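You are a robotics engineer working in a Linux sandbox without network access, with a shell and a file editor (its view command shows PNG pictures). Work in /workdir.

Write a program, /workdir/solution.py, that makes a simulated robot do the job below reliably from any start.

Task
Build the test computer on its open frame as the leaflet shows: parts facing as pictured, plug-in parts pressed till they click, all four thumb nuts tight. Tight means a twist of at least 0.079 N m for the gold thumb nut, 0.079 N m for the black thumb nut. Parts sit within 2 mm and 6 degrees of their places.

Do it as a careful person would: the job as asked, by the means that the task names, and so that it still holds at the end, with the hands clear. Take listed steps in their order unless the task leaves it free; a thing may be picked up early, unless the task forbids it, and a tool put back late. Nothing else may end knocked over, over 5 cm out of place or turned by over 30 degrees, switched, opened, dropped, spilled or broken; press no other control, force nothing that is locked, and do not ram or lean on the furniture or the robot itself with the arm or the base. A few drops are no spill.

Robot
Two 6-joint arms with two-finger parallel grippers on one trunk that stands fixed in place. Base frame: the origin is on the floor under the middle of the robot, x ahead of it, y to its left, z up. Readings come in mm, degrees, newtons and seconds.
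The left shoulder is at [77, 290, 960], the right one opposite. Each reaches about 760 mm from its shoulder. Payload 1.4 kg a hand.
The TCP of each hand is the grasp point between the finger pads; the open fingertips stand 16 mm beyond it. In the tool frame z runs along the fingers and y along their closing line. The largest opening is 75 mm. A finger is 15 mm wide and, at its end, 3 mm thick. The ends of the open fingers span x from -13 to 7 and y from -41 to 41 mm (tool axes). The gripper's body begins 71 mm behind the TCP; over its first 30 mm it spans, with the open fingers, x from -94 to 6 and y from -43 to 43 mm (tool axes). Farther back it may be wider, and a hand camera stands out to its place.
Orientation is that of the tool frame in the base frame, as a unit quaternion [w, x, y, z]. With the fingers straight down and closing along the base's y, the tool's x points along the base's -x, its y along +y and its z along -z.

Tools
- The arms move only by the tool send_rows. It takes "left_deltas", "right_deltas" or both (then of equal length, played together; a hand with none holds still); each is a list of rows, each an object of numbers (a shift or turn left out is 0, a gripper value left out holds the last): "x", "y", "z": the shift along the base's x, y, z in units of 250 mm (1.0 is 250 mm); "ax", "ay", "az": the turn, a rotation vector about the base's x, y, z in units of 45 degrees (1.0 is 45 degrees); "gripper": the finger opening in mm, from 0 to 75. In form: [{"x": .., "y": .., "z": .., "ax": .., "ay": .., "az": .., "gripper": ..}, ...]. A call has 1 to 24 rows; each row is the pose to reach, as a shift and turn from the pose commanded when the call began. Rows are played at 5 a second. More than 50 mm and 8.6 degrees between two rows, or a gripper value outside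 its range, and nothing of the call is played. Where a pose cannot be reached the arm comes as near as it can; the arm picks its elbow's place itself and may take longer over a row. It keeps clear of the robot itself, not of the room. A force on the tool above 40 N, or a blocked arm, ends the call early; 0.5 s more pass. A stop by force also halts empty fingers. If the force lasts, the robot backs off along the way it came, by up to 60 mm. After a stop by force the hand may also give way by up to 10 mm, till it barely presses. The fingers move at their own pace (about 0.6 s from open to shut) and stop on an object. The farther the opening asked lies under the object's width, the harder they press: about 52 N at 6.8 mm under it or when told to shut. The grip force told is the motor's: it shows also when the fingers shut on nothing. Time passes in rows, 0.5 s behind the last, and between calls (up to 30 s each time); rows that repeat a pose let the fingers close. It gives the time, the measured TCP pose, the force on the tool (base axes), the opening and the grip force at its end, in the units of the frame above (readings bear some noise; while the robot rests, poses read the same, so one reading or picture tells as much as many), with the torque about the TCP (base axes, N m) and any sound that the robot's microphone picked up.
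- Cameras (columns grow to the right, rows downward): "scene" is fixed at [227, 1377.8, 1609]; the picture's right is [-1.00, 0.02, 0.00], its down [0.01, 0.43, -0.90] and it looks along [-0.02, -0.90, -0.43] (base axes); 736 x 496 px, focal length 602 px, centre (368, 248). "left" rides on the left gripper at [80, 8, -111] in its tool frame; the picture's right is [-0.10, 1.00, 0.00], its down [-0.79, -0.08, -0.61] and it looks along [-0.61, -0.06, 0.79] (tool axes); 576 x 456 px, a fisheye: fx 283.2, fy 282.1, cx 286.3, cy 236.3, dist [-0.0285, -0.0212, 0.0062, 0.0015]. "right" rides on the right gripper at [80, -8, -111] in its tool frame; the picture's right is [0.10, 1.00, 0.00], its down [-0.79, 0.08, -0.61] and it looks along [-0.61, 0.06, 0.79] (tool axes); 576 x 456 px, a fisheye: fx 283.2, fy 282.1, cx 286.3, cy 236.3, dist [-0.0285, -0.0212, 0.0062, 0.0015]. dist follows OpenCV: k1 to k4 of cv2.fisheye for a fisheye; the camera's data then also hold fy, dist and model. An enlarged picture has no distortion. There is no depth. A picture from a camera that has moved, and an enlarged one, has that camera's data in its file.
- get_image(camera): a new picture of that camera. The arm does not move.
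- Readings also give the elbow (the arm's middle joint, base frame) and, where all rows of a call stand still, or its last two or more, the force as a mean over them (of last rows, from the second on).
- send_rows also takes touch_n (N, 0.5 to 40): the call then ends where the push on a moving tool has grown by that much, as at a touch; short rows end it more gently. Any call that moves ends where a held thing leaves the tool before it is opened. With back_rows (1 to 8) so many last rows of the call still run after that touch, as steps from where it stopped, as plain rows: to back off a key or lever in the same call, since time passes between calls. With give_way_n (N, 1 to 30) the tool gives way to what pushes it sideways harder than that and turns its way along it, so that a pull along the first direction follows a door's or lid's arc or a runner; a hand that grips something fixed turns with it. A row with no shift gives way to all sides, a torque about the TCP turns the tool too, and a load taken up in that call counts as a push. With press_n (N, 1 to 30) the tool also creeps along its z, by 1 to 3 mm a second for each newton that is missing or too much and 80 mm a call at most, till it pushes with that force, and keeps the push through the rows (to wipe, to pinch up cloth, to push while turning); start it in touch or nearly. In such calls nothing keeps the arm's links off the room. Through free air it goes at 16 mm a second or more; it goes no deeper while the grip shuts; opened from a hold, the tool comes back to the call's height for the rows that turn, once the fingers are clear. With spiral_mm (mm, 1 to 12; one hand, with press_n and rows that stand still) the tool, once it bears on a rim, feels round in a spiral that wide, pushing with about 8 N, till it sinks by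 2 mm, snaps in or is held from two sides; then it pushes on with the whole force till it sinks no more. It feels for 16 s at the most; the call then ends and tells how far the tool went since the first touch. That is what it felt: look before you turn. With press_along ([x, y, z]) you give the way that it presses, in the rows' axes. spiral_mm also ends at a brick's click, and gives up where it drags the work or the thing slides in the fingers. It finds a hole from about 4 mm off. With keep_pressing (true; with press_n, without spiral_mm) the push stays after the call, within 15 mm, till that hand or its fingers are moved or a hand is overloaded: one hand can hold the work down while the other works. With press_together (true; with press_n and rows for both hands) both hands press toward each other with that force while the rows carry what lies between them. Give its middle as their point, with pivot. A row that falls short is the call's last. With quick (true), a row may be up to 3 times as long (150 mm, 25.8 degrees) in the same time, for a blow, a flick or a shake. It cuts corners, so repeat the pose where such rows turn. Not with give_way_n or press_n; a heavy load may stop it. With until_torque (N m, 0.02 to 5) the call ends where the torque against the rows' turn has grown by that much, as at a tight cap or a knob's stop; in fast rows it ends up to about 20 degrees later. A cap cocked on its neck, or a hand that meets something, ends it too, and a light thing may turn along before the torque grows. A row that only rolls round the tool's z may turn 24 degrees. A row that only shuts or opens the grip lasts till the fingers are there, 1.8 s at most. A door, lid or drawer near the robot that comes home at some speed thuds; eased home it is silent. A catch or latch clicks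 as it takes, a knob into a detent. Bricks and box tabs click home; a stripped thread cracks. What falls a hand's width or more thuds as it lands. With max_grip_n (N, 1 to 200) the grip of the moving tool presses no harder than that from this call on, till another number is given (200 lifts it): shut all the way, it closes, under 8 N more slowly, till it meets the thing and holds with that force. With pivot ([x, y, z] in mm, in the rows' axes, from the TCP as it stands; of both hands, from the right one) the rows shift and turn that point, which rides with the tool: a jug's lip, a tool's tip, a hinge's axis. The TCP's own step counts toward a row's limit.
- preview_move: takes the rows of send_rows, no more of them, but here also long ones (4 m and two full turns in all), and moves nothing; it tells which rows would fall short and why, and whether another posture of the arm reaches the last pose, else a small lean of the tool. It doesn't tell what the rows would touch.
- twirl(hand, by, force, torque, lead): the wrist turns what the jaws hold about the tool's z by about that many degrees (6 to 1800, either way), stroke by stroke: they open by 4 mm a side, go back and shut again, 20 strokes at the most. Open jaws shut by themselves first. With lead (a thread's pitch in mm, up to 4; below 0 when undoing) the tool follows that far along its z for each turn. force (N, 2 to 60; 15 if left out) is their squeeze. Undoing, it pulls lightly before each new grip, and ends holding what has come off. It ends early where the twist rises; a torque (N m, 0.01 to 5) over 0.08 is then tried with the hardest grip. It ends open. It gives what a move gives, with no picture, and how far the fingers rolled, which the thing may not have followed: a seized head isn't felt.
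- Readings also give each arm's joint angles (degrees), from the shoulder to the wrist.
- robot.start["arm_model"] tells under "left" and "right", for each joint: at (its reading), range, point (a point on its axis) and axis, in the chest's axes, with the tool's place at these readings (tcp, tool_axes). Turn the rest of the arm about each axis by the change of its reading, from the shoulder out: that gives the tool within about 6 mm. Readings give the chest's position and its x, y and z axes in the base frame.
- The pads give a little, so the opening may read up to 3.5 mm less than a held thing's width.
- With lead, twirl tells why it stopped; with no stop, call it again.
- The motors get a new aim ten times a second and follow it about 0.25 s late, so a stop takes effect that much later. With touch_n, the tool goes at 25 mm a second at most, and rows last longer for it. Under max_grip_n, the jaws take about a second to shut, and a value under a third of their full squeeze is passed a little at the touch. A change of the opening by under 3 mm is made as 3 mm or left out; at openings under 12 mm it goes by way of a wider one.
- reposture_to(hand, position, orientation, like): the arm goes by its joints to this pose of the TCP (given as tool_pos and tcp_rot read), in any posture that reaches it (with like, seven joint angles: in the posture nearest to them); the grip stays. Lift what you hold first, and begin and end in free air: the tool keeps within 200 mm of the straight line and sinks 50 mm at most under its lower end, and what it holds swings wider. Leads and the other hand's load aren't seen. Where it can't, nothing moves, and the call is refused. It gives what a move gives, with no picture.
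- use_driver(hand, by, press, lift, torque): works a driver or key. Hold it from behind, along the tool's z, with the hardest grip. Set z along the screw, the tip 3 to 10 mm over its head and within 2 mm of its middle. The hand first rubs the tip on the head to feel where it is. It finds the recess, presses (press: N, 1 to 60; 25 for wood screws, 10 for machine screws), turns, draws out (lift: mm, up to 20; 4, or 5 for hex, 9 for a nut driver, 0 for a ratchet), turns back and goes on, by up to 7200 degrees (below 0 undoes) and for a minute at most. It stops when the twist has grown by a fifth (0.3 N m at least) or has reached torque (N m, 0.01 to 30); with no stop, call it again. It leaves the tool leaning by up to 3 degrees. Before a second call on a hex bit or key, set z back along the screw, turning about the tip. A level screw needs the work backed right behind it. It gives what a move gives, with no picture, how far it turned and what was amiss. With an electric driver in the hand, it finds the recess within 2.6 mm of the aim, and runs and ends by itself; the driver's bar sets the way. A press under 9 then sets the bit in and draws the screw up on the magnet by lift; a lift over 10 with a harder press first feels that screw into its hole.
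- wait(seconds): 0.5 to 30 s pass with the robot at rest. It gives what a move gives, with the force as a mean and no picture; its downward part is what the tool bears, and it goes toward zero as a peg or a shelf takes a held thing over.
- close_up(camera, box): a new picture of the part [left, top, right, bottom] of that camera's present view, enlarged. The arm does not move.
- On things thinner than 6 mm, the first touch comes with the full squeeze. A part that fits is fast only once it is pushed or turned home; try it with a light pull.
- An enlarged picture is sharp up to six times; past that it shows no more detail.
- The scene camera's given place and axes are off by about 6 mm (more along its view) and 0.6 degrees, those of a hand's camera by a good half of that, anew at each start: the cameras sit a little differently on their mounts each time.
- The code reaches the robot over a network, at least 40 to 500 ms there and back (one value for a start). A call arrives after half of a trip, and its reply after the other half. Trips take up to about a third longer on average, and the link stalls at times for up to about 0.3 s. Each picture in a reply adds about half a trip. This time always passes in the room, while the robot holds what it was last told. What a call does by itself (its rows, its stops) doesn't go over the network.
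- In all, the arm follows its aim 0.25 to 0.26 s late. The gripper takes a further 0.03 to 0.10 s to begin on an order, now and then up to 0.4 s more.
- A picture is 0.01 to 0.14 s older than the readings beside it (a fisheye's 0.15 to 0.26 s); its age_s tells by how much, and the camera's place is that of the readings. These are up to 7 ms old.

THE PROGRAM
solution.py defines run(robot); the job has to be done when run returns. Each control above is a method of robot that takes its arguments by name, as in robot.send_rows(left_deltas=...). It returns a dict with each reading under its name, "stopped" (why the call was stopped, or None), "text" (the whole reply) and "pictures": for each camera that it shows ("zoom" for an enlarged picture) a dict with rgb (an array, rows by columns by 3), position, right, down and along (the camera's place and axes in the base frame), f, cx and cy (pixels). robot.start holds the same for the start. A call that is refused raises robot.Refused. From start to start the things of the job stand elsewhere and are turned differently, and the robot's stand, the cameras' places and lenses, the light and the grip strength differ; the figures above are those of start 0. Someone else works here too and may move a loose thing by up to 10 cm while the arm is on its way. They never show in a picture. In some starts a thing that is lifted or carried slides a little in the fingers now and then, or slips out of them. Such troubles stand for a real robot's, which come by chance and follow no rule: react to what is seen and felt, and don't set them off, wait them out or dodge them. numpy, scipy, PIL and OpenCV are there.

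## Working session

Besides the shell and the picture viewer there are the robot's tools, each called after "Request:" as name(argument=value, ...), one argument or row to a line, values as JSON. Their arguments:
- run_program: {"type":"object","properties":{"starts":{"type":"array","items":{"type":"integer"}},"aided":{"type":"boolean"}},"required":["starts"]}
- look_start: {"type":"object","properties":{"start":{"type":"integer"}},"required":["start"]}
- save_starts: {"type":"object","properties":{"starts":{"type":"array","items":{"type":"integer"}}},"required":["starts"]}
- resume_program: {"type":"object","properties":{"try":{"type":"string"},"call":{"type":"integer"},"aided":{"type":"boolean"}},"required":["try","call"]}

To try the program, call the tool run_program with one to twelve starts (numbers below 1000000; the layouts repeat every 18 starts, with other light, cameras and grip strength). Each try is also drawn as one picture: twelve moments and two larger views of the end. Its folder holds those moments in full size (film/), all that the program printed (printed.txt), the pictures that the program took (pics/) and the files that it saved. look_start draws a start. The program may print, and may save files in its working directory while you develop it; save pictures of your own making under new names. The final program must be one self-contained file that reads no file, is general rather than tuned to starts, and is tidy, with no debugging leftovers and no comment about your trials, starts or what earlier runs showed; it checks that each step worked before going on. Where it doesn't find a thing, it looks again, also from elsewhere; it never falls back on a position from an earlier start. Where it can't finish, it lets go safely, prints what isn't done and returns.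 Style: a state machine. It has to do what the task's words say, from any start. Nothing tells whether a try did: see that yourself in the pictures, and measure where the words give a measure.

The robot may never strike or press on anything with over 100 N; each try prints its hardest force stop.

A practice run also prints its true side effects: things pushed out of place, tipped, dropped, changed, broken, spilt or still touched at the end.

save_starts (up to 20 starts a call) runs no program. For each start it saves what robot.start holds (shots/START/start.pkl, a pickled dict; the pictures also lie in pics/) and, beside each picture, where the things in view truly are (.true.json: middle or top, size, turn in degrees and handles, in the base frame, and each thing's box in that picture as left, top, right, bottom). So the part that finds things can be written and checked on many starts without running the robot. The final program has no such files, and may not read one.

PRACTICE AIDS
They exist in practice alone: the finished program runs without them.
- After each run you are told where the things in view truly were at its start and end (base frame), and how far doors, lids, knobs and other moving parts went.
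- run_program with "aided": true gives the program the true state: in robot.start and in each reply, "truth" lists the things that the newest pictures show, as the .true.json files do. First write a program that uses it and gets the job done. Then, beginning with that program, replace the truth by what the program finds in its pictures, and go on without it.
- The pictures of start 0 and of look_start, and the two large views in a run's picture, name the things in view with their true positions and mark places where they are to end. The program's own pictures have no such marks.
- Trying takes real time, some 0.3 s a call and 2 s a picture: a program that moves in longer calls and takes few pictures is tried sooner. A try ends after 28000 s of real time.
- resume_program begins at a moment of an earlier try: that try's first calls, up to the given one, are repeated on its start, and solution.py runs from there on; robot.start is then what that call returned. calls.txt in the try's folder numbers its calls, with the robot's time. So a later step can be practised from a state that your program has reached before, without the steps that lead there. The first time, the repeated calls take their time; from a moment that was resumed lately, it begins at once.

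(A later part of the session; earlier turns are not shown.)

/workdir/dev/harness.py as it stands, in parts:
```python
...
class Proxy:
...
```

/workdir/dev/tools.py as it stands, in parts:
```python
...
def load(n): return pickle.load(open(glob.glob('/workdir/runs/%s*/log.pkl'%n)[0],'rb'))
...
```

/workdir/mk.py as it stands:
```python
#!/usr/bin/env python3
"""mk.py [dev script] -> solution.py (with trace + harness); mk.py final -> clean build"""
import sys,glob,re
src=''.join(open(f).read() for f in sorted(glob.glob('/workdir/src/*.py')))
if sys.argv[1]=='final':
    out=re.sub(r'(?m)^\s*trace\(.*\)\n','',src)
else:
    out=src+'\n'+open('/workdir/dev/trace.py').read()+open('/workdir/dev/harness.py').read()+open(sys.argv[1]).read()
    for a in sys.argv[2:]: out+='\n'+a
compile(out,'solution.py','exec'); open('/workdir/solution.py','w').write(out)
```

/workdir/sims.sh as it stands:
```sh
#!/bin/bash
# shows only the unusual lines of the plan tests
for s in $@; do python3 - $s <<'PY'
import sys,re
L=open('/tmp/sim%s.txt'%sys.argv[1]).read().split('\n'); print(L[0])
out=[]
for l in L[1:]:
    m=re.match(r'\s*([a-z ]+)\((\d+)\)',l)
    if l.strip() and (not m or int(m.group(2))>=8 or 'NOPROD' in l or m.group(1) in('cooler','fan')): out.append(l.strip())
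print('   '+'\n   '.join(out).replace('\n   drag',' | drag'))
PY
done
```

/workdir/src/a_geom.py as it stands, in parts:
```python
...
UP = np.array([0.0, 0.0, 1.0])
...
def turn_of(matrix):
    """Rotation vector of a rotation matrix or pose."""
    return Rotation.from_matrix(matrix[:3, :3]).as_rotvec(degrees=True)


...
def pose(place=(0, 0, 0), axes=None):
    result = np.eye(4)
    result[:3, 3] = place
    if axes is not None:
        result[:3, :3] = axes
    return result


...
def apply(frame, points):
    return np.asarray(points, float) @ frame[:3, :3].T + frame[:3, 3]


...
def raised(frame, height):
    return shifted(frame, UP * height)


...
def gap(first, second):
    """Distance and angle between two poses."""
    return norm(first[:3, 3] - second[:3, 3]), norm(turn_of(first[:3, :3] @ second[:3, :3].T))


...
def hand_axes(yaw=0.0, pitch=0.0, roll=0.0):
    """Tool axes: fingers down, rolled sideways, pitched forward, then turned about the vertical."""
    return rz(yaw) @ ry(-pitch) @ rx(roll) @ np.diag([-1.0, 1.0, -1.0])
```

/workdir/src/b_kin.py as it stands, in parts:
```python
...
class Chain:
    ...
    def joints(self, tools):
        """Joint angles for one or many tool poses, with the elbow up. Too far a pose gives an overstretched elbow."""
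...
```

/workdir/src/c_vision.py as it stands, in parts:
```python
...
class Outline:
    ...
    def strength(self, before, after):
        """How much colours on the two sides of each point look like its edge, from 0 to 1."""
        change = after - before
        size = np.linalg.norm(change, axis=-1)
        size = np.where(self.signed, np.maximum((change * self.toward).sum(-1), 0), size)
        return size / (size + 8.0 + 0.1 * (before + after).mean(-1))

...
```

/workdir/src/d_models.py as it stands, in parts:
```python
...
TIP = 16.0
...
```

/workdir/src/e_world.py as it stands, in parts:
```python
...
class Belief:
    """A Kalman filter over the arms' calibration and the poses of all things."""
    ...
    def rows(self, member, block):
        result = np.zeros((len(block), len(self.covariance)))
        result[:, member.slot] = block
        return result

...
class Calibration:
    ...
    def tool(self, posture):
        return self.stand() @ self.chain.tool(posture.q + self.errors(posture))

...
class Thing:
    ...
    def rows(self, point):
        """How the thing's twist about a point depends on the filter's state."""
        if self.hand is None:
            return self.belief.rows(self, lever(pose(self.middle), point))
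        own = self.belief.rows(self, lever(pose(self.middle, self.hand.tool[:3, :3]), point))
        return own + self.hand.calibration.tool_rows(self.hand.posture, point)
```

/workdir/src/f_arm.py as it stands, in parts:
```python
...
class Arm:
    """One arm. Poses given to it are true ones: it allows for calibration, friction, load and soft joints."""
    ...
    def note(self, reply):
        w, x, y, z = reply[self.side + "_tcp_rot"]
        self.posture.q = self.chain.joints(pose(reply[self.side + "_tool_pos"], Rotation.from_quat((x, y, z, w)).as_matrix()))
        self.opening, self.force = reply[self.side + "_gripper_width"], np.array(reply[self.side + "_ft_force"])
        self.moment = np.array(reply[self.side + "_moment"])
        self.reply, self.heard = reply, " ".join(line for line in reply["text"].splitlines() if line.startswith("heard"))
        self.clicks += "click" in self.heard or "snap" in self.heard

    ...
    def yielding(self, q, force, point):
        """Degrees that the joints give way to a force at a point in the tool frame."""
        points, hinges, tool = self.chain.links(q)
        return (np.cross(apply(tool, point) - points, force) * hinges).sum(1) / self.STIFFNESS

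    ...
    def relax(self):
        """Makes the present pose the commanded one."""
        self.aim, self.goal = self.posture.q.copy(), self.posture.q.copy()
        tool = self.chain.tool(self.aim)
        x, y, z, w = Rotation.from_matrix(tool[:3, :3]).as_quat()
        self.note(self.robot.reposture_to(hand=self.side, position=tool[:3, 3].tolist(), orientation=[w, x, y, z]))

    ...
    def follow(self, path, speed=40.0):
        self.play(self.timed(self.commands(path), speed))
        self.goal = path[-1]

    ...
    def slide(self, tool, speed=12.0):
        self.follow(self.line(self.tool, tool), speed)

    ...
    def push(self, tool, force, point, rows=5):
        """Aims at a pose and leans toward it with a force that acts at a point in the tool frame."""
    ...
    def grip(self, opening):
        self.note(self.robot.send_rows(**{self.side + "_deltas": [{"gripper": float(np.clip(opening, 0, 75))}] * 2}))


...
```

```bash
cd /workdir && ./sims.sh 9 10 12 13 14 15 16 17 | sed 's/ wit[0-9.\/]*//g; s/ gap[0-9]//g; s/drag cooler/dc/g; s/ o0//g; s/\. */ /g' | grep -v "^   button\|^   fan(\|^   memory\|^   gold nut([0-9])" | cut -c1-200; sed -n '/^def cooler_model/,/^def fan/p;/^def contact_frame_model/,/^def /p;/^def board_tray_model/,/^def /p' src/d_models.py; grep -h "cooler" -A0 /dev/null; python3 - <<'E'
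import json
for s in range(18):
    T={}
    for c in ('scene','left','right'):
        for t in json.load(open(f'/workdir/shots/{s}/pics/000_{c}.true.json'))['things']: T[t['name']]=t
    c=T.get('tower cooler'); b=T['bare mainboard']['centre']; f=T.get('cooler fan')
    print(s,'B',b[:2],'cooler',c and (c['centre'],c['yaw'],c['tilt']),'fan',f and (f['centre'],f['yaw'],f['tilt']))
E
```

```text
L9 81s frame@[517 56 ]
   mainboard(11): pick w27 l15/54 SEAT l15/64
   gold nut(10): pick w14 l30/115 SEAT l30/60 stroke60 tilt20
   processor(12): pick w40 l15/96 SEAT l15/41
   heat sink(25): pick w20 r30/108 down@470,-90 l21 r9/74
   heat sink(17): pick w20 l24/53 SEAT l45/82 14N prod l-20/51=17N
   black nut(12): pick w14 l30/88 SEAT l30/56 stroke130 tilt40
   power module(16): pick w8 r0/81 SEAT r0/40 23N NOWIT prod l10/66=30N
   cooler(41): pick w37 l59/60 over l56/101 -> w36 r53/103 over r-52/92 -> w36 l68/135 SEAT l30/73 17N prod l30/53=20N | drag fan [ 28 -17 ] r45/65 | drag fan [ 10 -30 ] r45/53 | drag fan [ -5 -50 ] r
   drive(24): pick w7 r60/123 over r36/102 -> w7 l-32/93 SEAT l0/39 33N prod r10/59=31N
   card(50): pick w17 r15/64 over r41/111 -> w17 l43/119 over l57/119 -> w50 r-74/134 over r55/108 -> w17 l60/112 SEAT l-30/45 13N NOPROD
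L10 35s frame@[428 147 ]
   heat sink(20): pick w20 r45/144 SEAT r45/50 13N prod l0/97=55N
   black nut(19): pick w14 l45/44 SEAT l45/140 stroke240 tilt0
   black nut(10): pick w14 r30/116 SEAT r30/47 stroke240 tilt0
   cooler(24): pick w37 r17/48 over r80/142 -> w36 l56/78 SEAT l-15/100 23N prod l10/83=39N
   card(19): pick w17 r45/136 over r70/130 -> w17 l27/84 SEAT l-15/65 37N prod l10/98=41N
L12 45s frame@[438 93 ]
   drag button [-55 -4 ] r15/48
   gold nut(16): pick w14 r30/118 SEAT r30/42 stroke240 tilt0
   heat sink(16): pick w20 r30/115 SEAT r30/39 16N prod l0/94=40N | dc [ 25 -16 ] r-30/64 | dc [ 10 -40 ] r45/64 | dc [ -5 -40 ] r45/61 | dc [-20 -30 ] r-30/51 | dc [-40 -10 ] r30/56
   cooler(42): pick w37 r59/43 over r58/110 -> w36 l-51/72 over l40/90 -> w36 r-60/106 SEAT r30/56 17N prod l10/70=35N
   card(19): pick w17 r60/139 over r36/104 -> w17 l-32/92 SEAT l0/77 42N prod l10/86=37N
L13 46s frame@[439 98 ]
   heat sink(19): pick w20 r30/89 SEAT r30/34 17N prod l0/86=47N
   black nut(8): pick w14 r30/84 SEAT r30/66 stroke230 tilt0 | dc [ -1 -32 ] r45/60 | dc [-30 -30 ] r45/60 | dc [-95 0 ] r30/56
   cooler(27): pick w37 r2/37 over r68/139 -> w36 l56/78 SEAT l-15/91 22N prod l10/70=35N | drag fan [ 2 21 ] o54 r0/95 | drag fan [-2 7 ] o54 r0/95 tip@-111,-654 h90 flip-90 r20/71
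   card(19): pick w17 r60/139 over r36/104 -> w17 l-32/92 SEAT l0/80 43N prod l10/89=38N
L14 58s frame@[455 185 ]
   black nut(8): pick w14 l30/130 down@540,-40 l0 l30/55 draw65 draw65 draw20
   gold nut(21): pick w14 l45/63 down@480,370 l21 l24/109
   !!! coax contact frame: the contact frame cannot be got hold of
   heat sink(28): pick w20 r-15/60 down@470,-150 l0 r-15/98
   heat sink(13): pick w20 l30/45 SEAT l30/109 33N prod l0/100=43N
   black nut(10): pick w14 l30/55 SEAT l30/117 stroke240 tilt0
   black nut(23): pick w14 r45/114 SEAT r45/37 stroke240 tilt0
   power module(10): pick w8 r30/130 SEAT r30/46 17N prod l0/73=36N | dc [ 42 -22 ] r55/74 | dc [ 15 -45 ] r55/59 | dc [   0 -125 ] r45/52 | dc [-25 -45 ] r45/56 | dc [-35 -15 ] r-30/52 | dc [-125 -5 
   cooler(25): pick w37 r0/54 over r-57/95 -> w36 l76/150 SEAT l-15/94 23N prod l10/78=37N
   card(19): pick w17 r60/133 over r36/104 -> w17 l-32/92 SEAT l0/83 45N prod l0/94=36N
L15 45s frame@[447 37 ]
   drag black nut [-120 6 ] r30/73
   heat sink(10): pick w20 r30/114 SEAT r30/60 18N prod l0/82=38N
   black nut(8): pick w14 r15/64 SEAT r15/61 stroke230 tilt10
   cooler(21): pick w3 r45/96 SEAT r45/85 16N prod l10/52=32N | drag fan [-36 -70 ] r55/53 | drag fan [-30 -60 ] r45/51 | drag fan [-20 -70 ] r45/46 | drag fan [-30 -30 ] o54 r55/53 | drag fan [-40 -1
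   card(9): pick w17 r30/108 SEAT r30/48 16N prod l10/80=35N
L16 163s frame@[500 99 ]
   mainboard(9): pick w27 l-15/52 SEAT l-15/49 | drag gold nut [ 3 47 ] l0/108 | drag gold nut [ 0 30 ] l0/103 | drag gold nut [ 30 -15 ] l0/100 | drag gold nut [30 0 ] l0/94 | drag gold nut [-30 0 ] 
   !!! coax gold nut: the gold nut cannot be got hold of
   gold nut(24): pick w14 r0/93 down@430,-40 l0 r0/80
   gold nut(10): pick w14 l30/89 SEAT l30/57 stroke120 tilt20
   heat sink(9): pick w20 r30/113 SEAT r30/64 18N prod l20/61=22N
   black nut(8): pick w14 r30/116 SEAT r30/60 stroke230 tilt10
   black nut(18): pick w14 r0/101 down@430,-40 l0 r0/80
   power module(34): pick w8 r60/153 over r55/110 -> w8 l55/121 SEAT l45/121 13N prod l0/61=31N
   cooler(22): pick w3 r45/70 over r33/122 -> w36 l35/97 SEAT l0/71 25N prod l10/54=32N
   !!! coax button: the button cannot be got hold of
   drive(19): pick w7 r45/109 over r41/104 -> w7 l42/112 SEAT l30/123 15N prod l0/78=36N
   card(19): pick w17 r60/128 over r36/103 -> w17 l45/95 SEAT l15/64 23N prod l20/52=25N
L17 39s frame@[434 60 ]
   heat sink(10): pick w20 r30/114 SEAT r30/57 18N prod l0/91=42N | drag black nut [-18 11 ] l55/55
   black nut(18): pick w14 r45/48 SEAT r45/100 stroke230 tilt10 | dc [-24 11 ] r-15/56
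   cooler(39): pick w37 l41/44 over l69/158 -> w36 r-61/106 SEAT r45/79 15N prod l10/65=34N
   card(12): pick w17 r30/108 SEAT r30/40 16N prod l10/88=37N
def contact_frame_model():
    solids = well(0, 0, (54, 54), (0, 7), 8, RED, BEVEL)
    for side in (1, -1):
        solids += [box((-9, 9), span(side * 38.5, 25), (0, 7), RED),
                   rod(0, side * STUD_SPREAD, 4.7, (6.9, 7.03), (50, 22, 20))]
    return Shape(solids)


PLATE_TOP, BOARD_ON_FRAME = 10.6, (0.0, 20.0, 22.2)
STUDS = [(x, BOARD_ON_FRAME[1] + y) for x in (-HOLE_SPREAD, HOLE_SPREAD) for y in (-HOLE_SPREAD, HOLE_SPREAD)]


def frame_model():
def cooler_model():
    x = CRADLE_AT[0]
    solids = [box((-18.5, 18.5), (-18.5, 18.5), (0, 13), COPPER),
              box((-17.9, 17.9), (-39.9, 39.9), (35.5, 103.8), (140, 142, 143)),
              box((-17.9, 17.9), (-39.9, 39.9), (103.8, 105.8), GREY),
              *well(x, 0, (31.8, 86.6), (26, 46), 3, BLACK, BEVEL), box(span(x, 31.8), (-43.3, 43.3), (26, 28), BLACK)]
    for side in (1, -1):
        solids += [rod(11 * k, side * 26, 6.6, (105.8, 107.9), COPPER, sides=8, start=22.5) for k in (-1, 0, 1)]
        solids.append(box((-14, 14), sorted((side * 9, side * 29)), (13, 35.5), None, sharp=False))
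    return Shape(solids)


def fan_model():
def board_tray_model():
    """Origin: on the bench under the middle of the mainboard."""
    return Shape([box((-192.9, 73), (-104, 104), (0, 4), TRAY), box((-65, 65), (-65, 65), (4, 19.5), None, sharp=False),
                  box(span(-150, 22), span(60, 22), (4, 16), TRAY),
                  *(box(span(-150, 24), span(-35 + side * 28.3, 15.5), (4, 16), TRAY) for side in (1, -1))])


HOLDERS = {"near memory": (-115.2, 30, 8.3, 140, 12), "far memory": (-72.3, 30, 8.3, 140, 12),
           "power": (-93.2, -87.2, 57.3, 15, 13.2), "drive": (32, -33, 77, 14.3, 24.4),
           "card": (52, -97.3, 92, 8.3, 12.3), "fan": (-11.2, 60, 32, 87, 15.8), "cooler": (102, 60, 44, 44, 14.7)}


def rack_model():
0 B [565.0, 395.0] cooler ([720.0, -120.0, 767.0], 80.0, 118) fan ([432.0, -299.0, 755.0], -7.0, 93)
1 B [565.0, 395.0] cooler ([635.0, -135.0, 774.0], 156.0, 109) fan ([502.0, -80.0, 784.0], -90.0, 0)
2 B [615.0, 245.0] cooler ([480.0, -462.0, 767.0], -88.0, 118) fan ([552.0, -230.0, 784.0], -90.0, 0)
3 B [615.0, 395.0] cooler ([547.0, -327.0, 767.0], 19.0, 118) fan ([397.0, -178.0, 754.0], 84.0, 85)
4 B [515.0, 295.0] cooler ([547.0, -393.0, 769.0], 98.0, 118) fan ([335.0, -436.0, 752.0], 166.0, 90)
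5 B [615.0, 345.0] cooler ([728.0, -193.0, 770.0], 167.0, 119) fan ([552.0, -130.0, 784.0], -90.0, 0)
6 B [515.0, 295.0] cooler ([612.0, -171.0, 773.0], -138.0, 109) fan ([534.0, -427.0, 752.0], -5.0, 90)
7 B [615.0, 445.0] cooler ([579.0, -35.0, 774.0], -103.0, 108) fan ([524.0, -262.0, 755.0], -127.0, 89)
8 B [615.0, 245.0] cooler ([451.0, -472.0, 767.0], -77.0, 118) fan ([552.0, -230.0, 784.0], -90.0, 0)
9 B [613.0, 293.0] cooler ([705.0, -130.0, 770.0], 50.0, 121) fan ([712.0, -278.0, 756.0], -9.0, 89)
10 B [515.0, 395.0] cooler ([577.0, -315.0, 767.0], 15.0, 118) fan ([507.0, -39.0, 784.0], -54.0, 0)
11 B [515.0, 245.0] cooler ([616.0, -308.0, 768.0], -111.0, 115) fan ([452.0, -230.0, 784.0], -90.0, 0)
12 B [565.0, 345.0] cooler ([680.0, -223.0, 770.0], 21.0, 121) fan ([502.0, -130.0, 784.0], -90.0, 0)
13 B [565.0, 345.0] cooler ([696.0, -299.0, 767.0], 178.0, 118) fan ([453.0, -386.0, 752.0], -135.0, 90)
14 B [565.0, 445.0] cooler ([659.0, -8.0, 771.0], -82.0, 105) fan ([572.0, -60.0, 784.0], -102.0, 0)
15 B [565.0, 295.0] cooler ([599.0, -180.0, 797.0], -90.0, 0) fan ([791.0, -180.0, 752.0], -145.0, 90)
16 B [615.0, 345.0] cooler ([649.0, -130.0, 797.0], -90.0, 0) fan ([552.0, -130.0, 784.0], -90.0, 0)
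17 B [565.0, 295.0] cooler ([594.0, -145.0, 774.0], 24.0, 109) fan ([356.0, -21.0, 752.0], 92.0, 90)
```

```bash
cd /workdir
sed -n '/^FINGER_LEVELS/,/^def hand_shape/p' src/d_models.py; sed -n '/^def frame_model/,/^def /p;/^def rack_model/,/^def /p' src/d_models.py | head -30; grep -n "WRIST_TO_TCP\|JOINT_LOW\|^TIP" src/b_kin.py | head; sed -n '/^class Thing/,/^class Calib/p' src/e_world.py | grep -A6 "def forget\|def put\b\|def put(" | head -30; cat dev/x_push.py | head -40
```

```text
FINGER_LEVELS = ((TIP, -5.9, 0.1, 2.8), (-11.3, -29.7, 0.9, 7.6), (-52.0, -65.4, 3.5, 24.5))


def hand_body():
    """Gripper body, wrist and camera in the tool frame."""
    return [box((-94, 7), (-43, 43), (-86, -62), None, sharp=False),
            rod(-44, 0, 60, (-200, -86), None, sides=8, sharp=False),
            box((-20, 75), (-12, 12), (-150, -125), None, sharp=False),
            box((-18, 18), (-20, 20), (-25, -1), None, pose((80, 0, -111), ry(-37)), sharp=False)]


@functools.lru_cache(maxsize=64)
def hand_shape(opening):
def frame_model():
    """Origin: on the bench under the middle of the plate."""
    arc = np.radians(np.linspace(0, 90, 4))
    arc = 8 * np.c_[np.cos(arc), np.sin(arc)]
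    outline = np.vstack([arc @ rz(90 * k)[:2, :2].T + np.multiply(corner, (92, 112))
                         for k, corner in enumerate(((1, 1), (-1, 1), (-1, -1), (1, -1)))])
    z = PLATE_TOP
    solids = [prism(outline, (4.6, z), (60, 61, 61)), box((-88, 88), (-108, 108), (0, 4.6), None, sharp=False),
              *well(35, -101, (76.8, 13.9), (z, z + 22), 3, (170, 94, 44), BEVEL),
              box(span(35, 75), span(-101, 12), (z, z + 1), (80, 46, 28)),
              *well(-62, -99, (22.7, 22.7), (z, z + 5.2), 3, WHITE, BEVEL)]
    for x, y in STUDS:
        solids += threaded_stud(x, y, (z, z + 10, z + 19.3), BRASS, 9.8, 30)
    return Shape(solids)


def nut_model(colour):
def rack_model():
    """The tray with the upright holders. Origin: on the bench under its middle."""
    solids = [box((-141, 141), (-119.7, 119.7), (0, 4), TRAY)]
    for x, y, length, width, height in HOLDERS.values():
        solids += well(x, y, (length, width), (4, height), 3, TRAY, BEVEL)
    return Shape(solids)


MAT, BENCH_TOP = (110, 138, 152), 740.0
BENCH_X, BENCH_Y, RACK_AT = (-240.0, 560.0), (-780.0, 175.0), (-51.9, -535.0, 0.0)


def mat_model():
4:JOINT_LOW = np.array([-100.0, -88.0, 2.0, -88.0, 12.0, -118.0])
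9:WRIST_TO_TCP = np.array([44.0, 0.0, 166.3])
33:        return points, hinges, pose(wrist + axes @ WRIST_TO_TCP, axes)
47:        wrist = tools[..., :3, 3] - axes @ WRIST_TO_TCP - self.base
68:    return np.minimum(np.minimum(q - JOINT_LOW, JOINT_HIGH - q).min(-1), (q[..., 2] - 19.0) / 2)
    def put(self, local, covariance, hand=None):
        self.local, self.hand, self.seen = local, hand, self.seen and hand is None
        self.belief.reset(self, covariance)

    def put_on(self, carrier, local, covariance):
        self.local, self.hand = carrier.pose @ local, None
        self.belief.derive(self, carrier.rows(self.middle), covariance)
--
    def forget(self):
        self.last, self.local, self.hand, self.seen = self.middle, None, None, False

    def correct(self, change):
        if self.local is not None:
            self.local = twisted(self.local, apply(self.local, self.shape.middle), change)

def run(robot):
    robot=Proxy(robot); A=Arm(robot,'left',Belief()); tips=np.array([0,0,TIP]); A.grip(0)
    def state(tag,f):
        c=A.chain.tool(A.aim); t=A.chain.tool(A.posture.q)
        print(tag,f,'F',A.force,'lag',(A.aim-A.posture.q).round(1),'gap',np.round(gap(c,t),1),(c-t)[:3,3].round(0),'tip',apply(t,tips).round(1),A.reply['stopped'])
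    for (x,y),pitch,roll in (((450,145),0,0),((450,145),14,0),((430,145),-10,0),((460,145),0,90)):
        yaw=math.degrees(math.atan2(y-300,x-60)); axes=hand_axes(yaw,pitch)@rz(roll)
        top=pose(np.array([x,y,790.])-axes@tips,axes)
        A.follow([A.chain.joints(raised(top,60))]); A.slide(top)
        r=robot.send_rows(left_deltas=[{'z':-k*5/250} for k in range(1,20)],touch_n=4); A.note(r); A.relax()
        print('--- pitch',pitch,'roll',roll,'q',A.posture.q.round(0)); state('touch',0)
        for f in (6,14,20,25,29,32,35,38,41,44):
            tool=A.tool; q=A.calibration.exact(tool); aim=q+A.yielding(q,-f*UP,tips)
            start=A.chain.tool(A.aim); rows=[]
            for s in (.2,.4,.6,.8,1,1):
                T=A.chain.tool(A.aim+(aim-A.aim)*s); rows.append(dict(zip(("x","y","z","ax","ay","az"),map(float,np.r_[(T[:3,3]-start[:3,3])/250,turn_of(T[:3,:3]@start[:3,:3].T)/45]))))
            r=robot.send_rows(left_deltas=rows); A.note(r); A.aim=aim; state('push',f)
            if r['stopped']: print(r['text'][:400]); break
        A.relax(); A.slide(raised(A.tool,25))
        if pitch==0 and roll==0:
            r=robot.send_rows(left_deltas=[{'z':-k*5/250} for k in range(1,20)],touch_n=4); A.note(r); A.relax()
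            for k in range(3):
                r=robot.send_rows(left_deltas=[{'z':0}]*15,press_n=30); A.note(r); state('press_n',30); print(r['text'][:200])
            A.relax(); state('relaxed',0); A.slide(raised(A.tool,25))
```

```bash
cd /workdir && cat > dev/x_push2.py <<'E'
def run(robot):
    robot=Proxy(robot); A=Arm(robot,'left',Belief()); tips=np.array([0,0,TIP]); A.grip(0)
    def state(tag,f):
        c=A.chain.tool(A.aim); t=A.chain.tool(A.posture.q)
        print(tag,round(f),'F',A.force,'gap',np.round(gap(c,t)),'tip',apply(t,tips).round(1),(A.reply['stopped'] or '')[:90])
    def rows_to(aim,shares):
        start=A.chain.tool(A.aim); rows=[]
        for s in shares:
            T=A.chain.tool(A.aim+(aim-A.aim)*s); rows.append(dict(zip(("x","y","z","ax","ay","az"),map(float,np.r_[(T[:3,3]-start[:3,3])/250,turn_of(T[:3,:3]@start[:3,:3].T)/45]))))
        return rows
    for (x,y),pitch in (((560,150),30),):
      for mode in ('slow','jab','quick','press','give'):
        yaw=math.degrees(math.atan2(y-300,x-60)); axes=hand_axes(yaw,pitch)
        top=pose(np.array([x,y,790.])-axes@tips,axes)
        A.follow([A.chain.joints(raised(top,30))]); A.slide(top)
        r=robot.send_rows(left_deltas=[{'z':-k*5/250} for k in range(1,20)],touch_n=4); A.note(r); A.relax()
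        lim=A.strength(A.posture.q,tips); print('---',mode,'q',A.posture.q.round(0),'limit',lim)
        for f in (6,lim*.7,lim): A.push(A.tool,-f*UP,tips); state('push',f)
        q=A.posture.q.copy()
        try:
            if mode=='slow':
                for f in (1.1,1.2,1.3,1.4,1.5,1.6): A.push(A.tool,-f*lim*UP,tips); state('more',f*lim)
            if mode in('jab','quick'):
                aim=q+A.yielding(q,-2*lim*UP,tips)
                r=robot.send_rows(left_deltas=rows_to(aim,(1/3,2/3,1,1) if mode=='jab' else (1,1,1)),quick=mode=='quick'); A.note(r); A.aim=aim; state(mode,2*lim)
                print([l for l in r['text'].splitlines() if 'N' in l and ('peak' in l or 'stop' in l)])
            if mode=='press':
                for k in range(3):
                    r=robot.send_rows(left_deltas=[{'z':0}]*12,press_n=30,press_along=[0,0,-1]); A.note(r); state('press_n',30); print(r['text'][:150].replace('\n','|'))
                    if r['stopped']: break
            if mode=='give':
                aim=q+A.yielding(q,-1.6*lim*UP,tips)
                r=robot.send_rows(left_deltas=rows_to(aim,np.r_[np.linspace(0,1,8)[1:],1,1]),press_n=30,press_along=[0,0,-1]); A.note(r); A.aim=aim; state(mode,1.6*lim)
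        except Trouble as e: state('trouble '+str(e)[-60:],0)
        A.relax(); A.slide(raised(A.tool,25))
E
./mk.py dev/x_push2.py
```

```text
(no output)
```

Request:
run_program(
  starts=[0],
)

```text
start 0: the program ran to its end; ended at 102 s after 58 calls; force stops 0; side effects: none; picture: runs/046_start0/film.png
truly, at the start (base frame, mm): open test frame middle [518.0, 145.0, 756.0], turned -87.0 degrees; bare mainboard middle [565.0, 395.0, 776.0], turned -90.0 degrees; desktop processor middle [410.0, 455.0, 758.0], turned -95.0 degrees; contact frame middle [436.0, 363.0, 757.0], turned -90.0 degrees; gold thumb nut middle [363.0, 226.0, 747.0], turned -22.0 degrees; black thumb nut middle [397.0, -7.0, 747.0], turned 172.0 degrees; purple memory module middle [399.0, -110.0, 760.0], turned -90.0 degrees; gold thumb nut middle [361.0, -50.0, 747.0], turned 178.0 degrees; black thumb nut middle [647.0, 142.0, 747.0], turned -165.0 degrees; purple memory module middle [440.0, -110.0, 760.0], turned -90.0 degrees; chipset heat sink middle [366.0, 99.0, 749.0], turned 111.0 degrees; start button module middle [358.0, 32.0, 748.0], turned 87.0 degrees; plug-in power module middle [420.0, -227.0, 763.0], turned -90.0 degrees; tower cooler middle [720.0, -120.0, 767.0], turned 80.0 degrees; cooler fan middle [432.0, -299.0, 755.0], turned -7.0 degrees; slim graphics card middle [565.0, -230.0, 783.0], turned -90.0 degrees
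truly, at the end (base frame, mm): open test frame middle [518.0, 145.0, 756.0], turned -87.0 degrees; bare mainboard middle [565.0, 395.0, 776.0], turned -90.0 degrees; desktop processor middle [410.0, 455.0, 758.0], turned -95.0 degrees; contact frame middle [436.0, 363.0, 757.0], turned -90.0 degrees; gold thumb nut middle [363.0, 226.0, 747.0], turned -22.0 degrees; black thumb nut middle [397.0, -7.0, 747.0], turned 172.0 degrees; purple memory module middle [399.0, -110.0, 760.0], turned -90.0 degrees; gold thumb nut middle [361.0, -50.0, 747.0], turned 178.0 degrees; black thumb nut middle [647.0, 142.0, 747.0], turned -165.0 degrees; purple memory module middle [440.0, -110.0, 760.0], turned -90.0 degrees; chipset heat sink middle [366.0, 99.0, 749.0], turned 111.0 degrees; start button module middle [358.0, 32.0, 748.0], turned 87.0 degrees; plug-in power module middle [420.0, -227.0, 763.0], turned -90.0 degrees; tower cooler middle [720.0, -120.0, 767.0], turned 80.0 degrees; cooler fan middle [432.0, -299.0, 755.0], turned -7.0 degrees; slim graphics card middle [565.0, -230.0, 783.0], turned -90.0 degrees
commanded pose now lies on the row's line, as far along as the tool got []
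--- quick q [17. 48. 87. 15. 90. -0.] limit 16.953687837252318
push 6 F [ 1.4 -0.5  5.9] gap [38.  6.] tip [559.  150.3 758.2] 
push 12 F [ 0.  -0.5 12.1] gap [76. 13.] tip [557.3 150.6 756.3] 
push 17 F [ 1.2 -0.4 16.4] gap [107.  18.] tip [555.5 150.3 754.1] 
   #34 send_rows [] stopped in row 3 (left hand): the arm was blocked (hand on something outside); the commanded pose is now the measured one []
quick 34 F [0.2 0.3 3.6] gap [215.  38.] tip [562.7 148.3 759.1] stopped in row 3 (left hand): the arm was blocked (hand on something outside); the command
[]
   #39 send_rows [] stopped in row 9 (left hand): the force on the tool changed by as much as was asked; the commanded pose now lies on the row's line, as far along as the tool got []
--- press q [17. 48. 87. 15. 90.  0.] limit 16.86244183451561
push 6 F [ 0.9 -0.4  6.9] gap [38.  6.] tip [560.1 150.5 758.3] 
push 12 F [ 0.4  0.2 11.1] gap [75. 12.] tip [557.7 150.5 756.2] 
push 17 F [ 1.2 -1.1 16.8] gap [107.  18.] tip [556.4 150.2 754.4] 
press_n 30 F [-6.1  1.  28.6] gap [103.  17.] tip [556.4 150.1 748.1] 
t: 75.7|left_tool_pos: [549.1, 152.3, 762.2]|left_tcp_rot: [0.242, 0.14, 0.959, -0.036]|left_ft_force: [-6.1, 1.0, 28.6]|left_mean force: [-4.09, 1.27
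press_n 30 F [-6.4  2.6 29.3] gap [102.  17.] tip [555.9 150.3 746.6] 
t: 78.7|left_tool_pos: [548.7, 152.4, 760.7]|left_tcp_rot: [0.238, 0.14, 0.96, -0.035]|left_ft_force: [-6.4, 2.6, 29.3]|left_mean force: [-6.11, 1.89,
press_n 30 F [-6.3  2.  30.1] gap [102.  17.] tip [555.8 150.4 746.3] 
t: 81.7|left_tool_pos: [548.6, 152.5, 760.5]|left_tcp_rot: [0.238, 0.14, 0.961, -0.035]|left_ft_force: [-6.3, 2.0, 30.1]|left_mean force: [-6.83, 2.1,
   #51 send_rows [] stopped in row 8 (left hand): the force on the tool changed by as much as was asked; the commanded pose now lies on the row's line, as far along as the tool got []
--- give q [17. 48. 87. 15. 90.  0.] limit 16.918493752544933
push 6 F [ 1.1 -0.5  4.6] gap [38.  6.] tip [558.2 150.2 758.4] 
push 12 F [-0.4  0.1 10.4] gap [75. 12.] tip [556.2 150.3 756.1] 
push 17 F [ 1.3 -1.  16.3] gap [106.  18.] tip [555.  150.4 754.2] 
   #56 send_rows [] stopped in row 9 (left hand): the arm was blocked (hand on something outside); the commanded pose is now the measured one []
give 27 F [-2.1  1.1  7.2] gap [173.  29.] tip [558.5 149.2 758.6] stopped in row 9 (left hand): the arm was blocked (hand on something outside); the command
```

```bash
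cd /workdir && head -22 runs/046_start0/printed.txt | cut -c1-170
```

```text
   #4 send_rows [] stopped in row 8 (left hand): the force on the tool changed by as much as was asked; the commanded pose now lies on the row's line, as far along as the
--- slow q [17. 48. 87. 15. 90. -0.] limit 17.057703059828984
push 6 F [ 2.2 -0.2  4.5] gap [38.  6.] tip [558.6 150.  758.4] 
push 12 F [ 1.3 -0.7 10.9] gap [75. 12.] tip [556.7 150.5 756.1] 
push 17 F [ 0.6 -0.3 17.2] gap [107.  18.] tip [555.  149.6 754.2] 
more 19 F [ 0.3 -0.4 17.7] gap [118.  20.] tip [554.4 149.3 753.5] 
more 20 F [ 1.1 -0.8 19.1] gap [127.  21.] tip [553.3 150.1 752. ] 
more 22 F [ 0.9  0.3 20.9] gap [135.  23.] tip [551.7 149.5 750.3] 
more 24 F [ 1.2  0.  22. ] gap [145.  24.] tip [551.4 149.3 750. ] 
   #13 send_rows [] stopped in row 6 (left hand): the arm was blocked (hand on something outside); the commanded pose is now the measured one []
trouble mething outside); the commanded pose is now the measured one 0 F [-1.6  0.6  1.3] gap [2. 0.] tip [563.1 148.7 760.4] 
   #19 send_rows [] stopped in row 9 (left hand): the force on the tool changed by as much as was asked; the commanded pose now lies on the row's line, as far along as th
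--- jab q [17. 48. 87. 15. 90.  0.] limit 16.972897725361403
push 6 F [ 1.4 -0.5  4.5] gap [38.  6.] tip [559.  150.5 758.5] 
push 12 F [ 1.7 -0.3  9.9] gap [75. 12.] tip [556.7 150.8 756.1] 
push 17 F [ 0.3 -0.6 16.2] gap [107.  18.] tip [555.6 150.6 753.9] 
   #24 send_rows [] stopped in row 4 (left hand): the arm was blocked (hand on something outside); the commanded pose is now the measured one []
jab 34 F [-0.6  0.   3.5] gap [214.  38.] tip [562.6 147.5 759. ] stopped in row 4 (left hand): the arm was blocked (hand on something outside); the command
[]
   #29 send_rows [] stopped in row 9 (left hand): the force on the tool changed by as much as was asked; the commanded pose now lies on the row's line, as far along as th
--- quick q [17. 48. 87. 15. 90. -0.] limit 16.953687837252318
push 6 F [ 1.4 -0.5  5.9] gap [38.  6.] tip [559.  150.3 758.2] 
```

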